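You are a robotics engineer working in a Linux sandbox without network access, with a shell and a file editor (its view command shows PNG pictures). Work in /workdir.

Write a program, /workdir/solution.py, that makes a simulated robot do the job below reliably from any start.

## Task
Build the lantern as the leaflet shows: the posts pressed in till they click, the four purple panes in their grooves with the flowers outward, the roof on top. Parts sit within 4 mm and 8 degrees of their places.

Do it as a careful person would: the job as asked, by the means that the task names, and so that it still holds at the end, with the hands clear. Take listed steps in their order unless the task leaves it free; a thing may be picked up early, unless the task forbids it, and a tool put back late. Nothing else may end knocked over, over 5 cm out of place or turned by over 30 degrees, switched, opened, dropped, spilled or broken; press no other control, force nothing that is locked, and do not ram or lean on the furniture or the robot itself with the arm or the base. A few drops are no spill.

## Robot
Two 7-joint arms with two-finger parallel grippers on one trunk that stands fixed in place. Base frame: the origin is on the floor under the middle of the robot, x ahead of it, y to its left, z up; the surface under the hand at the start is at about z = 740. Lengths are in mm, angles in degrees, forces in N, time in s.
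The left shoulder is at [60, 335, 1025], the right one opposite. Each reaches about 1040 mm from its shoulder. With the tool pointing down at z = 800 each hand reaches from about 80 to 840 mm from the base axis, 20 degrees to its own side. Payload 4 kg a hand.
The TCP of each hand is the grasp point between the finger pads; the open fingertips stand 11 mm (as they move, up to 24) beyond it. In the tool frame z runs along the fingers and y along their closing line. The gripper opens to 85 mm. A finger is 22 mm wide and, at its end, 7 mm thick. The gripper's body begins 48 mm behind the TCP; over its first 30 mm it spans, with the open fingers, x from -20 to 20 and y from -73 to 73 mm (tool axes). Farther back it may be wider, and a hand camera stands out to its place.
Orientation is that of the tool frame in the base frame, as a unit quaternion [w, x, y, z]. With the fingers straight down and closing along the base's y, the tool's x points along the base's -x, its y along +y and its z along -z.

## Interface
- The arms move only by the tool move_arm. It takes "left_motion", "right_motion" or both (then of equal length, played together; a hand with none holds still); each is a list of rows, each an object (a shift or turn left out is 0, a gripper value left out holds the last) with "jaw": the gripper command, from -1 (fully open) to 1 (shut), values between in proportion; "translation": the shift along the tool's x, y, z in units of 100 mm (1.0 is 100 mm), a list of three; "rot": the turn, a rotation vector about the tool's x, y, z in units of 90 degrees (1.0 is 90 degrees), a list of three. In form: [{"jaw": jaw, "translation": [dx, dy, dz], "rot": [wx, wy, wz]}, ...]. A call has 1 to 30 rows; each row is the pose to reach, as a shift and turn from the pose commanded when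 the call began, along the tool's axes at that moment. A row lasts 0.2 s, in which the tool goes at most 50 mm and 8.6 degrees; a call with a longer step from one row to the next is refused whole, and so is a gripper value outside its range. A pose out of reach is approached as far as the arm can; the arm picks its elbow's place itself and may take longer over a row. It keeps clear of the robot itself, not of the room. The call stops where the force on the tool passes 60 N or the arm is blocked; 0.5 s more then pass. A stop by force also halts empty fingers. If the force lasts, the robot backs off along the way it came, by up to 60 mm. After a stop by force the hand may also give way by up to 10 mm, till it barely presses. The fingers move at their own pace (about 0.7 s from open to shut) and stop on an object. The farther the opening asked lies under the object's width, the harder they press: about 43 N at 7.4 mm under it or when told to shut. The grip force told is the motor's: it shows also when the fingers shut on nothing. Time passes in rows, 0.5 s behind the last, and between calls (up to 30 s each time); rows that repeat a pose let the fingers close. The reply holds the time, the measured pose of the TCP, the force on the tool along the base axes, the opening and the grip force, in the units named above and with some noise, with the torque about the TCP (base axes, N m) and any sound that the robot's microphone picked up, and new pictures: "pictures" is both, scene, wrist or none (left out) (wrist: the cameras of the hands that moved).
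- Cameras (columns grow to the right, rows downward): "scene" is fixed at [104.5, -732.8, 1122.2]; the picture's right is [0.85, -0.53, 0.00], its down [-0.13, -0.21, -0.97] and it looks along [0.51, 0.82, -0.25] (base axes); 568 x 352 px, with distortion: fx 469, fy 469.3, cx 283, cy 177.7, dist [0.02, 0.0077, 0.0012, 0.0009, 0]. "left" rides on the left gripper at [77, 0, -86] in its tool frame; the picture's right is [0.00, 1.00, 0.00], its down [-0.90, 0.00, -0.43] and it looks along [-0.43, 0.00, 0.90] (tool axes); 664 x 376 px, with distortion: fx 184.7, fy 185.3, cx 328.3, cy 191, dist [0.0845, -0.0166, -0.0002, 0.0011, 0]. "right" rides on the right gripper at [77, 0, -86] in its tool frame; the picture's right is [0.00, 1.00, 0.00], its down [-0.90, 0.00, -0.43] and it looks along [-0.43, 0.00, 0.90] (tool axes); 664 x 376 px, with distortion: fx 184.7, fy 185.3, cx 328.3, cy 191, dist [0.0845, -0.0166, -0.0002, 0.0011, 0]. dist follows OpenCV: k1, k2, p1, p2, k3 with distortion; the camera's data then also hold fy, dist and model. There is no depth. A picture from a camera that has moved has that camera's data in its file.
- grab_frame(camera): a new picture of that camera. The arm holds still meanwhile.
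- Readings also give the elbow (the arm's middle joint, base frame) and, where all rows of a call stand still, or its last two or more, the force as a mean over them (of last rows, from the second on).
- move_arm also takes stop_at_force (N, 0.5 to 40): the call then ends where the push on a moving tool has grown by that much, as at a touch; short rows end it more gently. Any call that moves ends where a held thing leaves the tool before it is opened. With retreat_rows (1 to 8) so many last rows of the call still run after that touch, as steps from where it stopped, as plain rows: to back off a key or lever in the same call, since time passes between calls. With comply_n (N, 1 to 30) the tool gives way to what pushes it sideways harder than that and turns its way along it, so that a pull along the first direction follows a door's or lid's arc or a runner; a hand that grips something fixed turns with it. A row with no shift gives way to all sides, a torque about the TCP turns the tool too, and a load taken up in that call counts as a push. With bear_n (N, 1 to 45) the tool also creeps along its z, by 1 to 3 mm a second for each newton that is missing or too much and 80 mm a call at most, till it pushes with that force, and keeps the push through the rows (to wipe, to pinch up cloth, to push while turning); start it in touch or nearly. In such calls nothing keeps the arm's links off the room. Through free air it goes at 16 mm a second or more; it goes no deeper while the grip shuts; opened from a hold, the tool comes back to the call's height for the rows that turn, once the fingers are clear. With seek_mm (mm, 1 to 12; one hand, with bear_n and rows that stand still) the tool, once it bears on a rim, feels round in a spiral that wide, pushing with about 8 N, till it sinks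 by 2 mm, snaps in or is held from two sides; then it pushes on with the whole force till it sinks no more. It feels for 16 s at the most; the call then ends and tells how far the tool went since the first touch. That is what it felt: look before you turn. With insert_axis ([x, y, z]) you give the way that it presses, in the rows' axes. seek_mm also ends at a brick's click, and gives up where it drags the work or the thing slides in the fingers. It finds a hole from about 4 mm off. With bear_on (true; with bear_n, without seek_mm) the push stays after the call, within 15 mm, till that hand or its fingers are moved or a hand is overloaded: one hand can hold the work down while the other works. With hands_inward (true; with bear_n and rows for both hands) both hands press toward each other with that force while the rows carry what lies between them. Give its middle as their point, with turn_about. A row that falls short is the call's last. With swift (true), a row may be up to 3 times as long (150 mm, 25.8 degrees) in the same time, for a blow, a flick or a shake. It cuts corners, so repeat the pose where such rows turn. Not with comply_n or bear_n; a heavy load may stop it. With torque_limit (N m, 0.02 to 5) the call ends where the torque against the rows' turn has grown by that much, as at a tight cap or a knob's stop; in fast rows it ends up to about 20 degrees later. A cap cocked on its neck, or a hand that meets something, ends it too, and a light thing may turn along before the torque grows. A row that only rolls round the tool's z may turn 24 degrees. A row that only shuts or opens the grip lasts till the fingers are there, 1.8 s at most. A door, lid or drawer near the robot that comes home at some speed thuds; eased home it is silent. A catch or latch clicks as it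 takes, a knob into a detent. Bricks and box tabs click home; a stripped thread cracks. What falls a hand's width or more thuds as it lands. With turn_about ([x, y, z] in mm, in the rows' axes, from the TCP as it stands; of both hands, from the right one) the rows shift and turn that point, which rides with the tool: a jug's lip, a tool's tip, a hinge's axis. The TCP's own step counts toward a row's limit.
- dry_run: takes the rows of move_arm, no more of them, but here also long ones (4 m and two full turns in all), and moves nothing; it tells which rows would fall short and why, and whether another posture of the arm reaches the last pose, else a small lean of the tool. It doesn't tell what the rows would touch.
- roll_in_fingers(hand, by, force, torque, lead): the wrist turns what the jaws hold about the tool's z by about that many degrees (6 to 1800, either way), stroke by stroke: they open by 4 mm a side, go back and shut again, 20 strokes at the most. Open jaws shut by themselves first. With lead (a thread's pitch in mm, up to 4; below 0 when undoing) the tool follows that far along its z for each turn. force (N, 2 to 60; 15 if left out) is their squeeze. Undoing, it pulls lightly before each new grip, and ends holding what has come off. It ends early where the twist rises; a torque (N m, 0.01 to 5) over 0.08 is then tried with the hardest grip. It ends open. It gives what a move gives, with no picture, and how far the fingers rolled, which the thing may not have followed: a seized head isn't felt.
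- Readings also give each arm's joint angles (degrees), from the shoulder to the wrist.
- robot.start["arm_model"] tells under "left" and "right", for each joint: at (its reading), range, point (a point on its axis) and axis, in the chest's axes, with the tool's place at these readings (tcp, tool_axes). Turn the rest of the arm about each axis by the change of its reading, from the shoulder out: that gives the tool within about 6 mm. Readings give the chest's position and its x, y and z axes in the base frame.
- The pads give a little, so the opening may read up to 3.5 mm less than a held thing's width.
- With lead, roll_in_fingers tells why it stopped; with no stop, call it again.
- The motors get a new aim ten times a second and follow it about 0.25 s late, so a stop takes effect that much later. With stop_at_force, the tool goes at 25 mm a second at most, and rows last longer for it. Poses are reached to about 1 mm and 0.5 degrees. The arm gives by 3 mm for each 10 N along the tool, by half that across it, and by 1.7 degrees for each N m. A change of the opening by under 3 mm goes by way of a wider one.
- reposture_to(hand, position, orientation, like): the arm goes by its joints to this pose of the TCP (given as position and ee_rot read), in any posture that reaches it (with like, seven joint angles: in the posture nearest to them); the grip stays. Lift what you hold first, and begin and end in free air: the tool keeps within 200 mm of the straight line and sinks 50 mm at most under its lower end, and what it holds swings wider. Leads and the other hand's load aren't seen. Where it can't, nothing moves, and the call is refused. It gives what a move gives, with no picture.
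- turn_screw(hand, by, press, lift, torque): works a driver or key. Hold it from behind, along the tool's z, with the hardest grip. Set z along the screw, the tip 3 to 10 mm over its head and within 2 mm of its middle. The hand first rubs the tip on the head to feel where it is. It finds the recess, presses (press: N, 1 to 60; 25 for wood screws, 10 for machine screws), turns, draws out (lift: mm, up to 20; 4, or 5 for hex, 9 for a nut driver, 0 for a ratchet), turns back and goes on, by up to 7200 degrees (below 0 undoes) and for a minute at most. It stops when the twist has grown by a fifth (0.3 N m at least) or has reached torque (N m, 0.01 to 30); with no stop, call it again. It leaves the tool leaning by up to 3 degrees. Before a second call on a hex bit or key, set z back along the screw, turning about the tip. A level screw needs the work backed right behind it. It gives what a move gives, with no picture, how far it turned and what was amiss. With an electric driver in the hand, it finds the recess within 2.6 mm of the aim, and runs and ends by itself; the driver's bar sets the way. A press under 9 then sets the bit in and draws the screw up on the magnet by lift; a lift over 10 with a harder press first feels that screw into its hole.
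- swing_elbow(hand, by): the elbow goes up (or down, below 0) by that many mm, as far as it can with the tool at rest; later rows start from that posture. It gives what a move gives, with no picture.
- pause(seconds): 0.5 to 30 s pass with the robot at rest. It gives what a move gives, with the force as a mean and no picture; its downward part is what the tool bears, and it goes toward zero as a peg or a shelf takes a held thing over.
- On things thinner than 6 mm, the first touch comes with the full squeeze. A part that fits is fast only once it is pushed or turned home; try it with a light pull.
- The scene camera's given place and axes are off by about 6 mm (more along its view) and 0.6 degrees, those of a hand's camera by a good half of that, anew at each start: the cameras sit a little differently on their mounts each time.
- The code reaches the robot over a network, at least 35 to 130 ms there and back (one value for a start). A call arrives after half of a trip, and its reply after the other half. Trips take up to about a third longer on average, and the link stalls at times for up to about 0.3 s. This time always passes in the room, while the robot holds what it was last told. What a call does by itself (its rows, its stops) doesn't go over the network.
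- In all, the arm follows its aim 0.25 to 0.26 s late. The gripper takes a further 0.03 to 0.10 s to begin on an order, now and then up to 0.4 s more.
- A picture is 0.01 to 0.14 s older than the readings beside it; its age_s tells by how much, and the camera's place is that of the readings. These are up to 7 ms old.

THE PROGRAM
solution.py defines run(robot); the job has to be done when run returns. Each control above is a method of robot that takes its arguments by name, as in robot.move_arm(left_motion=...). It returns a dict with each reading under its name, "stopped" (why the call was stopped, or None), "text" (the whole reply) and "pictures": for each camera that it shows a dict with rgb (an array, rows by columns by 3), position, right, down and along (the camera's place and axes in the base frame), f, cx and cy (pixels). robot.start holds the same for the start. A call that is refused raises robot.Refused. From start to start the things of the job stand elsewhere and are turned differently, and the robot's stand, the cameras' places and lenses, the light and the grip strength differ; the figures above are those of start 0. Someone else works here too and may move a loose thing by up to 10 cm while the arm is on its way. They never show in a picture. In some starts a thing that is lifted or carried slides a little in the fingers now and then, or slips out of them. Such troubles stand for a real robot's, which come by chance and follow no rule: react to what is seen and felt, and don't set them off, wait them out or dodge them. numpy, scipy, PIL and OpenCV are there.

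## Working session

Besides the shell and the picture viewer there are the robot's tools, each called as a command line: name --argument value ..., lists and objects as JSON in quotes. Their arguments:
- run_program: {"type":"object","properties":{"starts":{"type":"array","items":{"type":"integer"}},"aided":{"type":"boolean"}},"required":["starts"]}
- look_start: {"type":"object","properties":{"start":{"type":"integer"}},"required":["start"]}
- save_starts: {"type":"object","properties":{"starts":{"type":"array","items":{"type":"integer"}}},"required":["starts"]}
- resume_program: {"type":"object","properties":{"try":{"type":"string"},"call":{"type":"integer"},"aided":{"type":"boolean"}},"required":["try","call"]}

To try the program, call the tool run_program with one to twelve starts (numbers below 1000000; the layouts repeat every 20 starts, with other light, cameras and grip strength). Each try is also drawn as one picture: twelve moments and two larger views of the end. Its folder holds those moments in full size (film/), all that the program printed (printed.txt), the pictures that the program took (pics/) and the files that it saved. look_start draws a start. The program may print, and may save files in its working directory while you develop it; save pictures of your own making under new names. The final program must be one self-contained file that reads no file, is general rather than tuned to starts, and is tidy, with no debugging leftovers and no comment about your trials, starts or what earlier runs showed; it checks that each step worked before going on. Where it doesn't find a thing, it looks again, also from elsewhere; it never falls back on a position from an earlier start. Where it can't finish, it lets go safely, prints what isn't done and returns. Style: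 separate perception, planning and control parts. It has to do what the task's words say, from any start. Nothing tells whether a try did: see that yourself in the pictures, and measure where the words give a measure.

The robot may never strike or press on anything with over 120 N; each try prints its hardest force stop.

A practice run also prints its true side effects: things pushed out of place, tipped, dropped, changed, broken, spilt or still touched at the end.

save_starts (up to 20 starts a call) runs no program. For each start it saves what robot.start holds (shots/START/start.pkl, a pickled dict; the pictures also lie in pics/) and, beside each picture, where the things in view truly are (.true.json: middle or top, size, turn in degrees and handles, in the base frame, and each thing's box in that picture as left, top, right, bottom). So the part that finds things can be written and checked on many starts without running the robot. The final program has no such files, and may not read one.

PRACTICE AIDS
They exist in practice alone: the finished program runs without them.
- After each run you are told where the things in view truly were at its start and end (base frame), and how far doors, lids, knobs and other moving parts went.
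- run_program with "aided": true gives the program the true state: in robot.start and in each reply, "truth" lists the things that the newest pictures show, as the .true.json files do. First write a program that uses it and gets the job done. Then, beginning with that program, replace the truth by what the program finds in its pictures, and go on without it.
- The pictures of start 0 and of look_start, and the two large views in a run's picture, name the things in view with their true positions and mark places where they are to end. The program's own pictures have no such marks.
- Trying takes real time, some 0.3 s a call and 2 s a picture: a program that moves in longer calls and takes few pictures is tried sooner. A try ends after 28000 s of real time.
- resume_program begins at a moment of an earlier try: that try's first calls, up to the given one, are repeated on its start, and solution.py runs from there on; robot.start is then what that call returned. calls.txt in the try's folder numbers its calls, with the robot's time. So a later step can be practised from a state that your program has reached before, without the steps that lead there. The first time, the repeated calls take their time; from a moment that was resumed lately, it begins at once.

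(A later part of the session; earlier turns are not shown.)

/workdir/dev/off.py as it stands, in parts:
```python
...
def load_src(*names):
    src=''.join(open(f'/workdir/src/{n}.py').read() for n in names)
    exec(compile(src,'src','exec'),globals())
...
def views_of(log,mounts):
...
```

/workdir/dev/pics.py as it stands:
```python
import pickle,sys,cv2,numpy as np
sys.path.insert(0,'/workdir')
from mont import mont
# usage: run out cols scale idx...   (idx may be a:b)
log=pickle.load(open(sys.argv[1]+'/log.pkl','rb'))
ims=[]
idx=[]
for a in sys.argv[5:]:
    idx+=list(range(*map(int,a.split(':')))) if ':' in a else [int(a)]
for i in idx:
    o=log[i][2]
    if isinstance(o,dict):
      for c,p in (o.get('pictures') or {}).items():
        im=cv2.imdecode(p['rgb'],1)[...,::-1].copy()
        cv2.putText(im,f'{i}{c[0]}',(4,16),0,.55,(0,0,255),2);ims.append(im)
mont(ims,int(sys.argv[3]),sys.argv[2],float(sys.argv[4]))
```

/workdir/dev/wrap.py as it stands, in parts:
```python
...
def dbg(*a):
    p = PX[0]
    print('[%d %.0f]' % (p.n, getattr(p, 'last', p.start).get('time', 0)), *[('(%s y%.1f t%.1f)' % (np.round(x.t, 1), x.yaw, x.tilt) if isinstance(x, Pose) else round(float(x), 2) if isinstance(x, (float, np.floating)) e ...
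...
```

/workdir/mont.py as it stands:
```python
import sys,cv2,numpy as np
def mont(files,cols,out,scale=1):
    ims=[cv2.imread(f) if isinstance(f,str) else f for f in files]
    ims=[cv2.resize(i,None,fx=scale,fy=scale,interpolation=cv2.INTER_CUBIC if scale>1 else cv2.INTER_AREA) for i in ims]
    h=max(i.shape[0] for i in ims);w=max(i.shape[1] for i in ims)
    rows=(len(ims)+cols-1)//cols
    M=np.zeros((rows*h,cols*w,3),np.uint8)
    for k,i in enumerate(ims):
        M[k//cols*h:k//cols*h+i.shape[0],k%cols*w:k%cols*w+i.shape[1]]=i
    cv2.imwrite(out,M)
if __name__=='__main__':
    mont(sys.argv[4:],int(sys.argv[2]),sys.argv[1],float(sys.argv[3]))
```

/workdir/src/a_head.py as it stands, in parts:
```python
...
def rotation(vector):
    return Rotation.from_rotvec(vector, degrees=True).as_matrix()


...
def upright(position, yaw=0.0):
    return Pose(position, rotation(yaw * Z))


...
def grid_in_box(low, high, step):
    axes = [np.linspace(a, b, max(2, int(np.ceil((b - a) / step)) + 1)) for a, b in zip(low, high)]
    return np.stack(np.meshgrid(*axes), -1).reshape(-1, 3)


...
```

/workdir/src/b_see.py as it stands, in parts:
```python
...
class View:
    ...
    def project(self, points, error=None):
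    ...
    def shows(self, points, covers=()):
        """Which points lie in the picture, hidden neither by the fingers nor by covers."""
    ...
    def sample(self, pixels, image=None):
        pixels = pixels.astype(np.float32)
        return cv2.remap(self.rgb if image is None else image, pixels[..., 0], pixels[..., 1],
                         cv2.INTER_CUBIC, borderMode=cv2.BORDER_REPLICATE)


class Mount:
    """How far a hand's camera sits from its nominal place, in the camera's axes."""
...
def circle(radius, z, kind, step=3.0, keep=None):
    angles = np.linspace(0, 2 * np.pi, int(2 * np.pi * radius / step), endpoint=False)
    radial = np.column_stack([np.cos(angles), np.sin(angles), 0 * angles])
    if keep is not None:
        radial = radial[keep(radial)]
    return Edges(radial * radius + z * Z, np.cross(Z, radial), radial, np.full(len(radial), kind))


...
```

run_program --starts '[32,33,34,35,36,37,38,39]' --aided true

```text
start 32: the program ran to its end; ended at 58 s after 19 calls; force stops 0; side effects: none; picture: runs/009_start32/film.png
truly, at the start (base frame, mm): lantern base middle [426.0, -14.0, 751.0], turned -144.0 degrees; battery candle middle [267.0, 529.0, 760.0], turned 47.0 degrees; amber shade middle [243.0, 40.0, 770.0], turned -53.0 degrees; purple pane middle [285.0, -250.0, 812.0], turned -90.0 degrees; purple pane middle [355.0, -280.0, 812.0], turned -90.0 degrees; purple pane middle [425.0, -250.0, 812.0], turned -90.0 degrees; purple pane middle [495.0, -281.0, 812.0], turned -90.0 degrees; lantern roof middle [513.0, 345.0, 771.0], turned 41.0 degrees; grooved post middle [270.0, 290.0, 821.0], turned -90.0 degrees; grooved post middle [270.0, 215.0, 821.0], turned -90.0 degrees; grooved post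 middle [345.0, 290.0, 821.0], turned -90.0 degrees; grooved post middle [345.0, 215.0, 821.0], turned -90.0 degrees; pane board middle [401.0, -303.0, 754.0], turned -90.0 degrees; lantern leaflet middle [696.0, -134.0, 873.0], turned -83.0 degrees; post board middle [390.0, 310.0, 750.0], turned -90.0 degrees
truly, at the end (base frame, mm): lantern base middle [426.0, -14.0, 751.0], turned -144.0 degrees; battery candle middle [267.0, 529.0, 760.0], turned 47.0 degrees; amber shade middle [243.0, 40.0, 770.0], turned -53.0 degrees; purple pane middle [285.0, -250.0, 812.0], turned -90.0 degrees; purple pane middle [355.0, -280.0, 812.0], turned -90.0 degrees; purple pane middle [425.0, -250.0, 812.0], turned -90.0 degrees; purple pane middle [495.0, -281.0, 812.0], turned -90.0 degrees; lantern roof middle [513.0, 345.0, 771.0], turned 41.0 degrees; grooved post middle [270.0, 290.0, 821.0], turned -90.0 degrees; grooved post middle [270.0, 215.0, 821.0], turned -90.0 degrees; grooved post middle [345.0, 290.0, 821.0], turned -90.0 degrees; grooved post middle [345.0, 215.0, 821.0], turned -90.0 degrees; post board middle [390.0, 310.0, 750.0], turned -90.0 degrees; pane board middle [401.0, -303.0, 754.0], turned -90.0 degrees

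start 33: the program ran to its end; ended at 57 s after 19 calls; force stops 0; side effects: none; picture: runs/009_start33/film.png
truly, at the start (base frame, mm): lantern base middle [446.0, 46.0, 751.0], turned -150.0 degrees; battery candle middle [375.0, 432.0, 768.0], turned 140.0 degrees; amber shade middle [445.0, 370.0, 778.0], turned 22.0 degrees; purple pane middle [385.0, -285.0, 812.0], turned -87.0 degrees; purple pane middle [457.0, -311.0, 812.0], turned -87.0 degrees; purple pane middle [525.0, -277.0, 812.0], turned -87.0 degrees; purple pane middle [597.0, -303.0, 812.0], turned -87.0 degrees; lantern roof middle [641.0, 356.0, 771.0], turned -89.0 degrees; grooved post middle [384.0, 292.0, 821.0], turned -82.0 degrees; grooved post middle [395.0, 218.0, 821.0], turned -82.0 degrees; grooved post middle [459.0, 302.0, 821.0], turned -82.0 degrees; grooved post middle [469.0, 228.0, 821.0], turned -82.0 degrees; pane board middle [503.0, -331.0, 754.0], turned -87.0 degrees; post board middle [500.0, 328.0, 750.0], turned -82.0 degrees; lantern leaflet middle [825.0, -23.0, 873.0], turned -86.0 degrees
truly, at the end (base frame, mm): lantern base middle [446.0, 46.0, 751.0], turned -150.0 degrees; battery candle middle [375.0, 432.0, 768.0], turned 140.0 degrees; amber shade middle [445.0, 370.0, 778.0], turned 22.0 degrees; purple pane middle [385.0, -285.0, 812.0], turned -87.0 degrees; purple pane middle [457.0, -311.0, 812.0], turned -87.0 degrees; purple pane middle [525.0, -277.0, 812.0], turned -87.0 degrees; purple pane middle [597.0, -303.0, 812.0], turned -87.0 degrees; lantern roof middle [641.0, 356.0, 771.0], turned -89.0 degrees; grooved post middle [384.0, 292.0, 821.0], turned -82.0 degrees; grooved post middle [395.0, 218.0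, 821.0], turned -82.0 degrees; grooved post middle [459.0, 302.0, 821.0], turned -82.0 degrees; grooved post middle [469.0, 228.0, 821.0], turned -82.0 degrees; post board middle [500.0, 328.0, 750.0], turned -82.0 degrees; pane board middle [503.0, -331.0, 754.0], turned -87.0 degrees

start 34: the program ran to its end; ended at 62 s after 19 calls; force stops 0; side effects: none; picture: runs/009_start34/film.png
truly, at the start (base frame, mm): lantern base middle [359.0, -71.0, 751.0], turned -15.0 degrees; battery candle middle [244.0, 497.0, 760.0], turned -6.0 degrees; amber shade middle [258.0, 103.0, 770.0], turned 22.0 degrees; purple pane middle [292.0, -267.0, 812.0], turned -91.0 degrees; purple pane middle [362.0, -298.0, 812.0], turned -91.0 degrees; purple pane middle [432.0, -270.0, 812.0], turned -91.0 degrees; purple pane middle [502.0, -302.0, 812.0], turned -91.0 degrees; lantern roof middle [463.0, 419.0, 771.0], turned -174.0 degrees; grooved post middle [270.0, 290.0, 821.0], turned -90.0 degrees; grooved post middle [270.0, 215.0, 821.0], turned -90.0 degrees; grooved post middle [345.0, 290.0, 821.0], turned -90.0 degrees; grooved post middle [345.0, 215.0, 821.0], turned -90.0 degrees; pane board middle [406.0, -322.0, 754.0], turned -91.0 degrees; lantern leaflet middle [727.0, -93.0, 873.0], turned -81.0 degrees; post board middle [390.0, 310.0, 750.0], turned -90.0 degrees
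truly, at the end (base frame, mm): lantern base middle [359.0, -71.0, 751.0], turned -15.0 degrees; battery candle middle [244.0, 497.0, 760.0], turned -6.0 degrees; amber shade middle [258.0, 103.0, 770.0], turned 22.0 degrees; purple pane middle [292.0, -267.0, 812.0], turned -91.0 degrees; purple pane middle [362.0, -298.0, 812.0], turned -91.0 degrees; purple pane middle [432.0, -270.0, 812.0], turned -91.0 degrees; purple pane middle [502.0, -302.0, 812.0], turned -91.0 degrees; lantern roof middle [463.0, 419.0, 771.0], turned -174.0 degrees; grooved post middle [270.0, 290.0, 821.0], turned -90.0 degrees; grooved post middle [270.0, 215.0, 821.0], turned -90.0 degrees; grooved post middle [345.0, 290.0, 821.0], turned -90.0 degrees; grooved post middle [345.0, 215.0, 821.0], turned -90.0 degrees; pane board middle [406.0, -322.0, 754.0], turned -91.0 degrees; post board middle [390.0, 310.0, 750.0], turned -90.0 degrees

start 35: the program ran to its end; ended at 58 s after 19 calls; force stops 0; side effects: none; picture: runs/009_start35/film.png
truly, at the start (base frame, mm): lantern base middle [520.0, 10.0, 751.0], turned 75.0 degrees; battery candle middle [543.0, 547.0, 765.0], turned -110.0 degrees; amber shade middle [619.0, 560.0, 774.0], turned -43.0 degrees; purple pane middle [472.0, -216.0, 812.0], turned -92.0 degrees; purple pane middle [541.0, -249.0, 812.0], turned -92.0 degrees; purple pane middle [612.0, -221.0, 812.0], turned -92.0 degrees; purple pane middle [681.0, -254.0, 812.0], turned -92.0 degrees; lantern roof middle [684.0, 390.0, 771.0], turned -76.0 degrees; grooved post middle [480.0, 386.0, 821.0], turned -90.0 degrees; grooved post middle [481.0, 311.0, 821.0], turned -90.0 degrees; grooved post middle [555.0, 386.0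, 821.0], turned -90.0 degrees; grooved post middle [556.0, 311.0, 821.0], turned -90.0 degrees; pane board middle [585.0, -273.0, 754.0], turned -92.0 degrees; post board middle [600.0, 407.0, 750.0], turned -90.0 degrees; lantern leaflet middle [916.0, 12.0, 873.0], turned -85.0 degrees
truly, at the end (base frame, mm): lantern base middle [520.0, 10.0, 751.0], turned 75.0 degrees; battery candle middle [543.0, 547.0, 765.0], turned -110.0 degrees; purple pane middle [472.0, -216.0, 812.0], turned -92.0 degrees; purple pane middle [541.0, -249.0, 812.0], turned -92.0 degrees; purple pane middle [612.0, -221.0, 812.0], turned -92.0 degrees; purple pane middle [681.0, -254.0, 812.0], turned -92.0 degrees; lantern roof middle [684.0, 390.0, 771.0], turned -76.0 degrees; grooved post middle [480.0, 386.0, 821.0], turned -90.0 degrees; grooved post middle [481.0, 311.0, 821.0], turned -90.0 degrees; grooved post middle [555.0, 386.0, 821.0], turned -90.0 degrees; grooved post middle [556.0, 311.0, 821.0], turned -90.0 degrees; post board middle [600.0, 407.0, 750.0], turned -90.0 degrees; pane board middle [585.0, -273.0, 754.0], turned -92.0 degrees

start 36: the program ran to its end; ended at 58 s after 19 calls; force stops 0; side effects: none; picture: runs/009_start36/film.png
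truly, at the start (base frame, mm): lantern base middle [490.0, 64.0, 751.0], turned -177.0 degrees; battery candle middle [616.0, 421.0, 768.0], turned 21.0 degrees; amber shade middle [418.0, 526.0, 775.0], turned 56.0 degrees; purple pane middle [411.0, -192.0, 812.0], turned -92.0 degrees; purple pane middle [480.0, -224.0, 812.0], turned -92.0 degrees; purple pane middle [551.0, -197.0, 812.0], turned -92.0 degrees; purple pane middle [620.0, -229.0, 812.0], turned -92.0 degrees; lantern roof middle [579.0, 257.0, 771.0], turned -97.0 degrees; grooved post middle [362.0, 352.0, 821.0], turned -85.0 degrees; grooved post middle [369.0, 277.0, 821.0], turned -85.0 degrees; grooved post middle [437.0, 359.0, 821.0], turned -85.0 degrees; grooved post middle [444.0, 284.0, 821.0], turned -85.0 degrees; pane board middle [525.0, -248.0, 754.0], turned -92.0 degrees; post board middle [479.0, 383.0, 750.0], turned -85.0 degrees; lantern leaflet middle [822.0, -39.0, 873.0], turned -84.0 degrees
truly, at the end (base frame, mm): lantern base middle [490.0, 64.0, 751.0], turned -177.0 degrees; amber shade middle [418.0, 526.0, 775.0], turned 56.0 degrees; purple pane middle [411.0, -192.0, 812.0], turned -92.0 degrees; purple pane middle [480.0, -224.0, 812.0], turned -92.0 degrees; purple pane middle [551.0, -197.0, 812.0], turned -92.0 degrees; purple pane middle [620.0, -229.0, 812.0], turned -92.0 degrees; lantern roof middle [579.0, 257.0, 771.0], turned -97.0 degrees; grooved post middle [362.0, 352.0, 821.0], turned -85.0 degrees; grooved post middle [369.0, 277.0, 821.0], turned -85.0 degrees; grooved post middle [437.0, 359.0, 821.0], turned -85.0 degrees; grooved post middle [444.0, 284.0, 821.0], turned -85.0 degrees; post board middle [479.0, 383.0, 750.0],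 turned -85.0 degrees; pane board middle [525.0, -248.0, 754.0], turned -92.0 degrees

start 37: the program ran to its end; ended at 71 s after 19 calls; force stops 0; side effects: none; picture: runs/009_start37/film.png
truly, at the start (base frame, mm): lantern base middle [563.0, -118.0, 751.0], turned 74.0 degrees; battery candle middle [406.0, -3.0, 760.0], turned 87.0 degrees; amber shade middle [509.0, 382.0, 778.0], turned 174.0 degrees; purple pane middle [437.0, -356.0, 812.0], turned -99.0 degrees; purple pane middle [501.0, -397.0, 812.0], turned -99.0 degrees; purple pane middle [575.0, -379.0, 812.0], turned -99.0 degrees; purple pane middle [639.0, -421.0, 812.0], turned -99.0 degrees; lantern roof middle [648.0, 306.0, 771.0], turned 74.0 degrees; grooved post middle [401.0, 237.0, 821.0], turned -91.0 degrees; grooved post middle [400.0, 162.0, 821.0], turned -91.0 degrees; grooved post middle [476.0, 236.0, 821.0], turned -91.0 degrees; grooved post middle [475.0, 161.0, 821.0], turned -91.0 degrees; post board middle [521.0, 256.0, 750.0], turned -91.0 degrees; pane board middle [542.0, -427.0, 754.0], turned -99.0 degrees; lantern leaflet middle [882.0, 55.0, 873.0], turned -87.0 degrees
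truly, at the end (base frame, mm): lantern base middle [563.0, -118.0, 751.0], turned 74.0 degrees; battery candle middle [406.0, -3.0, 760.0], turned 87.0 degrees; amber shade middle [509.0, 382.0, 778.0], turned 174.0 degrees; purple pane middle [437.0, -356.0, 812.0], turned -99.0 degrees; purple pane middle [501.0, -397.0, 812.0], turned -99.0 degrees; purple pane middle [575.0, -379.0, 812.0], turned -99.0 degrees; purple pane middle [639.0, -421.0, 812.0], turned -99.0 degrees; lantern roof middle [648.0, 306.0, 771.0], turned 74.0 degrees; grooved post middle [401.0, 237.0, 821.0], turned -91.0 degrees; grooved post middle [400.0, 162.0, 821.0], turned -91.0 degrees; grooved post middle [476.0, 236.0, 821.0], turned -91.0 degrees; grooved post middle [475.0, 161.0, 821.0], turned -91.0 degrees; pane board middle [542.0, -427.0, 754.0], turned -99.0 degrees; post board middle [521.0, 256.0, 750.0], turned -91.0 degrees

start 38: the program ran to its end; ended at 57 s after 19 calls; force stops 0; side effects: none; picture: runs/009_start38/film.png
truly, at the start (base frame, mm): lantern base middle [538.0, 13.0, 751.0], turned -51.0 degrees; battery candle middle [384.0, 57.0, 760.0], turned -93.0 degrees; amber shade middle [551.0, 375.0, 778.0], turned 178.0 degrees; purple pane middle [446.0, -219.0, 812.0], turned -97.0 degrees; purple pane middle [512.0, -257.0, 812.0], turned -97.0 degrees; purple pane middle [585.0, -235.0, 812.0], turned -97.0 degrees; purple pane middle [651.0, -273.0, 812.0], turned -97.0 degrees; lantern roof middle [687.0, 371.0, 771.0], turned -179.0 degrees; grooved post middle [450.0, 314.0, 821.0], turned -90.0 degrees; grooved post middle [450.0, 239.0, 821.0], turned -90.0 degrees; grooved post middle [525.0, 314.0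, 821.0], turned -90.0 degrees; grooved post middle [525.0, 239.0, 821.0], turned -90.0 degrees; pane board middle [555.0, -284.0, 754.0], turned -97.0 degrees; post board middle [570.0, 335.0, 750.0], turned -90.0 degrees
truly, at the end (base frame, mm): lantern base middle [538.0, 13.0, 751.0], turned -51.0 degrees; battery candle middle [384.0, 57.0, 760.0], turned -93.0 degrees; amber shade middle [551.0, 375.0, 778.0], turned 178.0 degrees; purple pane middle [446.0, -219.0, 812.0], turned -97.0 degrees; purple pane middle [512.0, -257.0, 812.0], turned -97.0 degrees; purple pane middle [585.0, -235.0, 812.0], turned -97.0 degrees; purple pane middle [651.0, -273.0, 812.0], turned -97.0 degrees; lantern roof middle [687.0, 371.0, 771.0], turned -179.0 degrees; grooved post middle [450.0, 314.0, 821.0], turned -90.0 degrees; grooved post middle [450.0, 239.0, 821.0], turned -90.0 degrees; grooved post middle [525.0, 314.0, 821.0], turned -90.0 degrees; post board middle [570.0, 335.0, 750.0], turned -90.0 degrees; pane board middle [555.0, -284.0, 754.0], turned -97.0 degrees

start 39: the program ran to its end; ended at 56 s after 19 calls; force stops 0; side effects: none; picture: runs/009_start39/film.png
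truly, at the start (base frame, mm): lantern base middle [498.0, 32.0, 751.0], turned -147.0 degrees; battery candle middle [308.0, 337.0, 760.0], turned 111.0 degrees; amber shade middle [472.0, 495.0, 778.0], turned 111.0 degrees; purple pane middle [366.0, -209.0, 812.0], turned -90.0 degrees; purple pane middle [436.0, -239.0, 812.0], turned -90.0 degrees; purple pane middle [506.0, -209.0, 812.0], turned -90.0 degrees; purple pane middle [576.0, -239.0, 812.0], turned -90.0 degrees; lantern roof middle [595.0, 345.0, 771.0], turned 103.0 degrees; grooved post middle [376.0, 351.0, 821.0], turned -90.0 degrees; grooved post middle [376.0, 276.0, 821.0], turned -90.0 degrees; grooved post middle [451.0, 351.0, 821.0], turned -90.0 degrees; grooved post middle [451.0, 276.0, 821.0], turned -90.0 degrees; pane board middle [481.0, -261.0, 754.0], turned -90.0 degrees; post board middle [496.0, 370.0, 750.0], turned -90.0 degrees; lantern leaflet middle [798.0, -59.0, 873.0], turned -92.0 degrees
truly, at the end (base frame, mm): lantern base middle [498.0, 32.0, 751.0], turned -147.0 degrees; battery candle middle [308.0, 337.0, 760.0], turned 111.0 degrees; amber shade middle [472.0, 495.0, 778.0], turned 111.0 degrees; purple pane middle [366.0, -209.0, 812.0], turned -90.0 degrees; purple pane middle [436.0, -239.0, 812.0], turned -90.0 degrees; purple pane middle [506.0, -209.0, 812.0], turned -90.0 degrees; purple pane middle [576.0, -239.0, 812.0], turned -90.0 degrees; lantern roof middle [595.0, 345.0, 771.0], turned 103.0 degrees; grooved post middle [376.0, 351.0, 821.0], turned -90.0 degrees; grooved post middle [376.0, 276.0, 821.0], turned -90.0 degrees; grooved post middle [451.0, 351.0, 821.0], turned -90.0 degrees; grooved post middle [451.0, 276.0, 821.0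], turned -90.0 degrees; post board middle [496.0, 370.0, 750.0], turned -90.0 degrees; pane board middle [481.0, -261.0, 754.0], turned -90.0 degrees
```

```bash
cd /workdir; ls runs/009_start32; grep -h -e '\] left' -e '\] right' runs/009*/dbg.txt | cut -c1-150;  timeout 100 python3 dev/pics.py runs/009_start35 v/a.png 2 1 12 13 14 11 3 4 
```

```text
calls.txt
dbg.txt
film
film.png
log.pkl
pics
printed.txt
solution.py
[8 24] right ([426.1 -14.  758. ] y-143.5 t0.0) [-2.55 -0.8   2.12 -0.25  0.02 -0.28] [0.92 1.   0.66 0.96 0.87 0.85]
[17 50] left ([426.2 -13.1 758. ] y-144.1 t0.0) [ 1.03  3.98 -4.34 -0.11  0.22  0.49] [0.   0.   0.52 0.68 0.76 0.84 0.8 ]
[8 22] right ([446.2  46.1 758. ] y-149.7 t0.0) [ 0.78 -4.09 -1.81 -0.28  0.06 -0.34] [1.   0.   0.69 0.97 0.94 0.9 ]
[17 48] left ([446.1  46.5 758. ] y-149.5 t0.0) [-2.96  1.77  1.65  0.22  0.53 -0.32] [0.   0.93 0.58 0.75 0.91 0.88 0.93]
[8 26] right ([358.8 -70.7 758. ] y-15.5 t0.0) [-0.1   0.61  8.4  -0.01  0.01  0.46] [0.94 0.92 0.61 0.97 1.   0.96]
[17 53] left ([358.8 -70.4 758. ] y-15.4 t0.0) [ 0.72  2.29 -8.3   0.07  0.17  0.11] [0.   0.   0.97 0.58 0.98 1.   0.82]
[8 24] right ([520.1   9.2 758. ] y75.1 t0.0) [-0.17  2.46  1.93 -0.33 -0.1   0.13] [1.   1.   0.95 0.95 1.   0.89]
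[17 50] left ([520.    9.8 758. ] y75.0 t0.0) [-1.34 -0.31  0.1  -0.18  0.2  -0.27] [0.   0.   0.68 0.92 0.97 0.97 0.73]
[8 22] right ([489.8  63.5 758. ] y-176.5 t0.0) [ 1.61  0.91  4.99 -0.04  0.09 -0.16] [0.   0.   0.68 0.95 0.96 0.92]
[17 49] left ([489.5  63.8 758. ] y-176.7 t0.0) [-0.73  1.61 -3.27 -0.44 -0.12 -0.03] [0.   0.9  0.83 0.8  0.98 0.98 0.98]
[8 34] right ([ 562.7 -118.2  758. ] y73.5 t0.0) [-0.75  0.51 -3.6  -0.18 -0.06  0.09] [0.97 0.5  0.84 0.96 1.   0.98]
[17 62] left ([ 562.8 -117.7  758. ] y73.3 t0.0) [-0.58  0.4  -7.58 -0.38  0.21 -0.18] [0.   0.   0.   0.83 0.97 0.94 0.78]
[8 22] right ([537.6  12.9 758. ] y-50.9 t0.0) [-1.26 -1.28 -3.71 -0.25  0.26  0.13] [0.97 1.   0.96 0.92 0.89 0.96]
[17 49] left ([537.6  13.2 758. ] y-50.9 t0.0) [ 0.1   4.27  2.54 -0.15 -0.01  0.12] [0.   0.   0.99 0.93 0.88 0.99 0.82]
[8 23] right ([498.2  32.  758. ] y-146.3 t0.0) [-3.55 -1.8  -1.96 -0.18  0.17 -0.25] [1.   1.   0.84 0.96 0.91 0.87]
[17 49] left ([497.9  32.4 758. ] y-146.5 t0.0) [ 3.28  4.15 -2.63  0.24  0.18  0.09] [0.   0.9  0.95 0.83 0.92 0.87 0.95]
```

View /workdir/v/a.png

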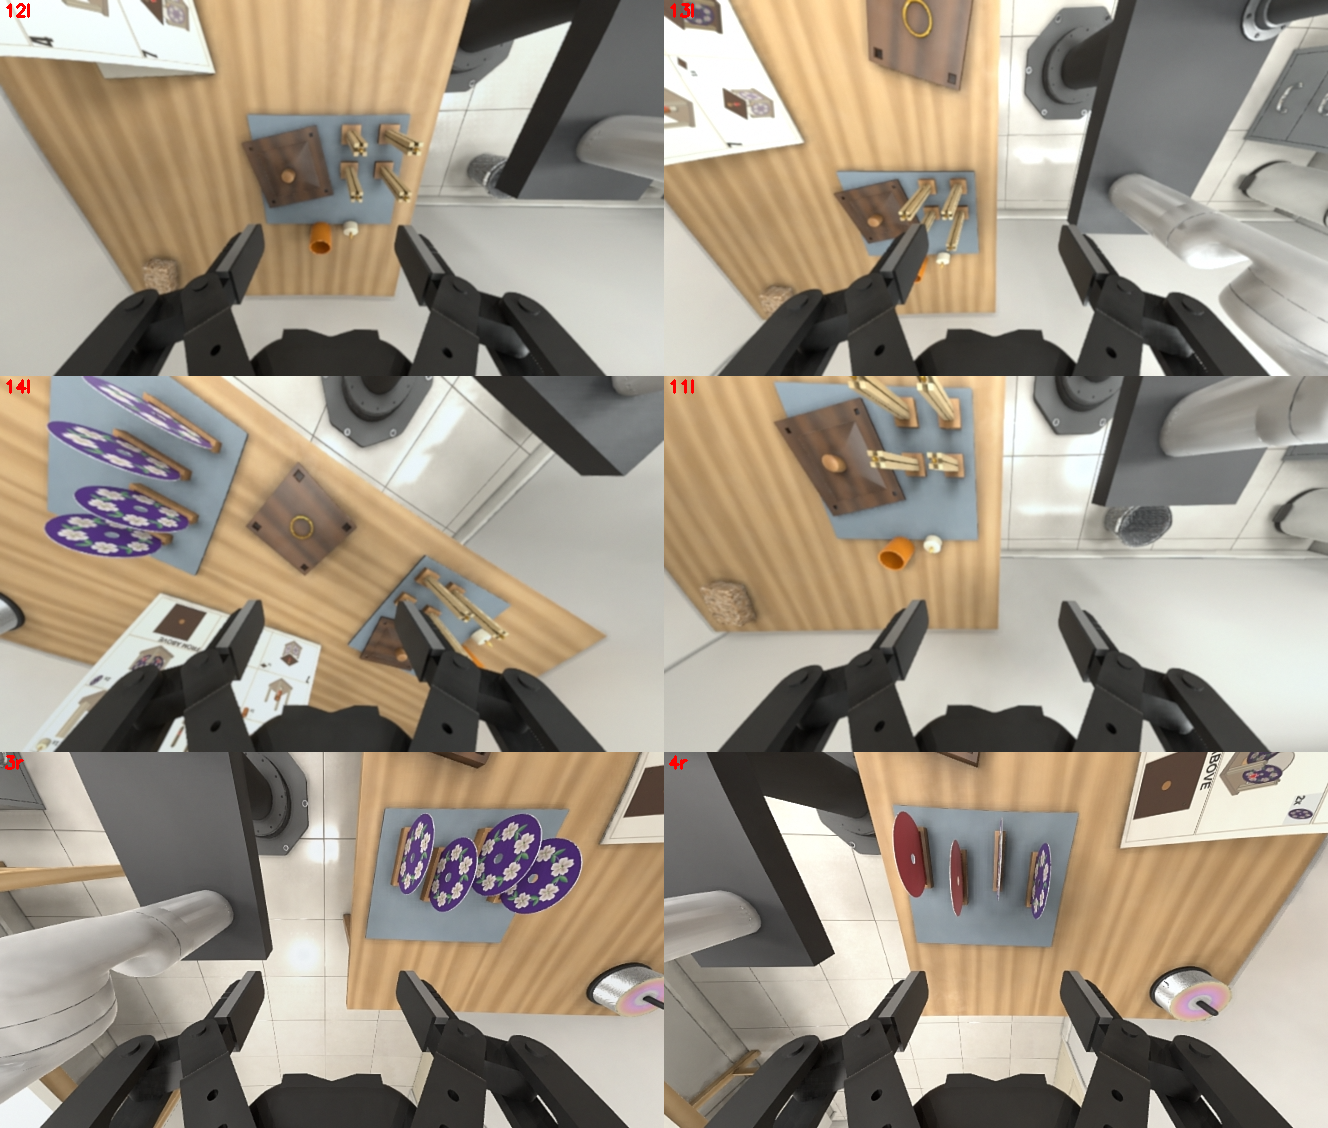

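```bash
cd /workdir; cat >> dev/off.py <<'E'
import re,os
def survey_run(s):
    run=glob.glob(f'/workdir/runs/00[89]_start{s}')[0];log=pickle.load(open(run+'/log.pkl','rb'))
    M={'left':Mount(),'right':Mount()};V=views_of(log,M)
    txt=open(run+'/dbg.txt').read() if os.path.exists(run+'/dbg.txt') else open(run+'/printed.txt').read()
    E={k:np.array(re.search(r'\] '+k+r' \(.*?\) \[(.*?)\]',txt).group(1).split(),float) for k in M}
    T={}
    for m,kw,o in log:
        for t in o.get('truth') or []:
            if not any(np.linalg.norm(np.subtract(t['centre'],u['centre']))<5 for u in T.get(t['name'],[])): T.setdefault(t['name'],[]).append(t)
    return [v for v in V.values() if v.side=='left'],[v for v in V.values() if v.side=='right'],M,E,T
E
cat > dev/t4.py <<'E'
exec(open('/workdir/dev/off.py').read())
load_src('a_head','b_see')
np.set_printoptions(precision=2,suppress=True,linewidth=200)
def samp(V,P):
    return np.vstack([v.sample(v.project(P)[None])[0][v.shows(P)] for v in V])
def lc(c): c=np.log(np.maximum(c,0)+8);return np.stack([c[...,0]-c[...,1],c[...,2]-c[...,1],c[...,1]],-1)
A={}
for s in range(20,40):
    L,R,M,E,T=survey_run(s)
    for k in M: M[k].error=E[k]
    for side,V in (('L',L[:4]),('R',R[:3])):
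        c=samp(V,grid_in_box((400,-450,740),(750,550,740),10));l=lc(c);rb=l[:,0]-l[:,1]
        tan=(rb>.3)&(rb<1.1)&(l[:,0]<.45)&(l[:,1]<-.1);tan&=l[:,2]>np.median(l[tan,2])-.3;tab=np.median(l[tan],0)
        print(s,side,np.median(c[tan],0).round(),end=' ')
        def add(n,P): A.setdefault(n,[]).append(lc(samp(V,P))-tab)
        def pose(n,z): t=T[n][0];return upright(np.array(t['centre'])+[0,0,z],t['yaw'])
        A.setdefault('table',[]).append(l[tan]-tab)
        add('base',pose('lantern base',7)(np.array([p for p in grid_in_box((-55,-55,0),(55,55,0),10) if np.hypot(*p[:2])>30])))
        if side=='L':
            add('roof',pose('lantern roof',-17)(np.array([p for p in grid_in_box((-55,-55,0),(55,55,0),10) if np.hypot(*p[:2])>45])))
            add('knob',pose('lantern roof',18)(grid_in_box((-5,-5,0),(5,5,0),3)))
            add('shade',pose('amber shade',0)(grid_in_box((-15,-15,-20),(15,15,20),10)))
            add('candle',pose('battery candle',0)(circle(13,0,0).points))
            add('ring',pose('lantern base',12)(circle(21.2,0,0).points))
            for t in T['grooved post']:
                add('pin',np.array(t['centre'])+[[0,0,66],[0,0,68]]);add('post',np.array(t['centre'])+grid_in_box((-4,-4,-40),(4,4,55),8))
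            add('board',pose('post board',-2)(grid_in_box((-120,-150,0),(120,150,0),20)))
        else:
            for t in T['purple pane']:
                P=upright(t['centre'],t['yaw'])(circle(53,0,0).points@rotation(-90*X).T)
                add('pane',P)
    print()
for n,a in A.items():
    a=np.vstack(a);print(n.ljust(7),*[np.percentile(a[:,k],[5,25,50,75,95]) for k in range(3)])
E
timeout 500 python3 dev/t4.py
```

```text
20 L [187. 151. 113.] 20 R [169. 141. 104.] 
21 L [182. 148. 107.] 21 R [199. 166. 120.] 
22 L [247. 191. 135.] 22 R [199. 166. 122.] 
23 L [232. 189. 138.] 23 R [197. 161. 120.] 
24 L [195. 157. 112.] 24 R [191. 159. 116.] 
25 L [197. 167. 124.] 25 R [161. 128.  93.] 
26 L [202. 164. 118.] 26 R [196. 153. 106.] 
27 L [180. 158. 119.] 27 R [184. 142.  99.] 
28 L [214. 176. 127.] 28 R [191. 155. 112.] 
29 L [176. 142. 102.] 29 R [195. 160. 114.] 
30 L [205. 165. 121.] 30 R [193. 155. 112.] 
31 L [199. 166. 122.] 31 R [182. 148. 108.] 
32 L [179. 143. 103.] 32 R [174. 141. 103.] 
33 L [183. 150. 107.] 33 R [192. 162. 117.] 
34 L [179. 141.  96.] 34 R [170. 134.  93.] 
35 L [207. 173. 128.] 35 R [194. 157. 114.] 
36 L [195. 157. 111.] 36 R [171. 141. 101.] 
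37 L [188. 152. 107.] 37 R [203. 160. 112.] 
38 L [185. 150. 108.] 38 R [188. 156. 115.] 
39 L [205. 164. 115.] 39 R [199. 150. 102.] 
table   [-0.04 -0.01  0.    0.01  0.02] [-0.03 -0.01  0.    0.02  0.06] [-0.27 -0.09  0.    0.08  0.17]
base    [-0.06 -0.02  0.01  0.04  0.06] [0.07 0.1  0.14 0.17 0.21] [-0.69 -0.53 -0.41 -0.29 -0.17]
roof    [-0.05 -0.    0.03  0.04  0.07] [0.06 0.09 0.12 0.15 0.2 ] [-0.89 -0.76 -0.66 -0.55 -0.32]
knob    [0.06 0.08 0.1  0.11 0.12] [-0.11 -0.09 -0.07 -0.04  0.01] [-0.39 -0.23 -0.15 -0.07  0.04]
shade   [-0.06  0.17  0.3   0.36  0.52] [-1.24 -0.76 -0.45 -0.11  0.21] [-1.44 -1.   -0.65 -0.36 -0.08]
candle  [-0.21 -0.2  -0.18 -0.15 -0.08] [0.04 0.16 0.2  0.27 0.31] [0.1  0.29 0.4  0.45 0.52]
ring    [-0.16 -0.07  0.    0.03  0.07] [-0.33 -0.22 -0.17 -0.12  0.18] [-0.52 -0.31 -0.13  0.11  0.42]
pin     [-0.02  0.04  0.07  0.1   0.13] [-0.8  -0.63 -0.45 -0.3  -0.15] [-0.54 -0.43 -0.35 -0.23  0.02]
post    [-0.09 -0.05 -0.04 -0.02  0.02] [-0.16 -0.04 -0.01  0.02  0.06] [-0.66 -0.35 -0.18 -0.04  0.18]
board   [-0.27 -0.26 -0.25 -0.02  0.07] [-0.06  0.12  0.32  0.33  0.35] [-0.78 -0.43 -0.19 -0.07  0.07]
pane    [-0.15 -0.03  0.11  0.26  0.7 ] [0.09 0.27 0.36 0.82 1.09] [-1.28 -1.04 -0.8  -0.41  0.02]
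```

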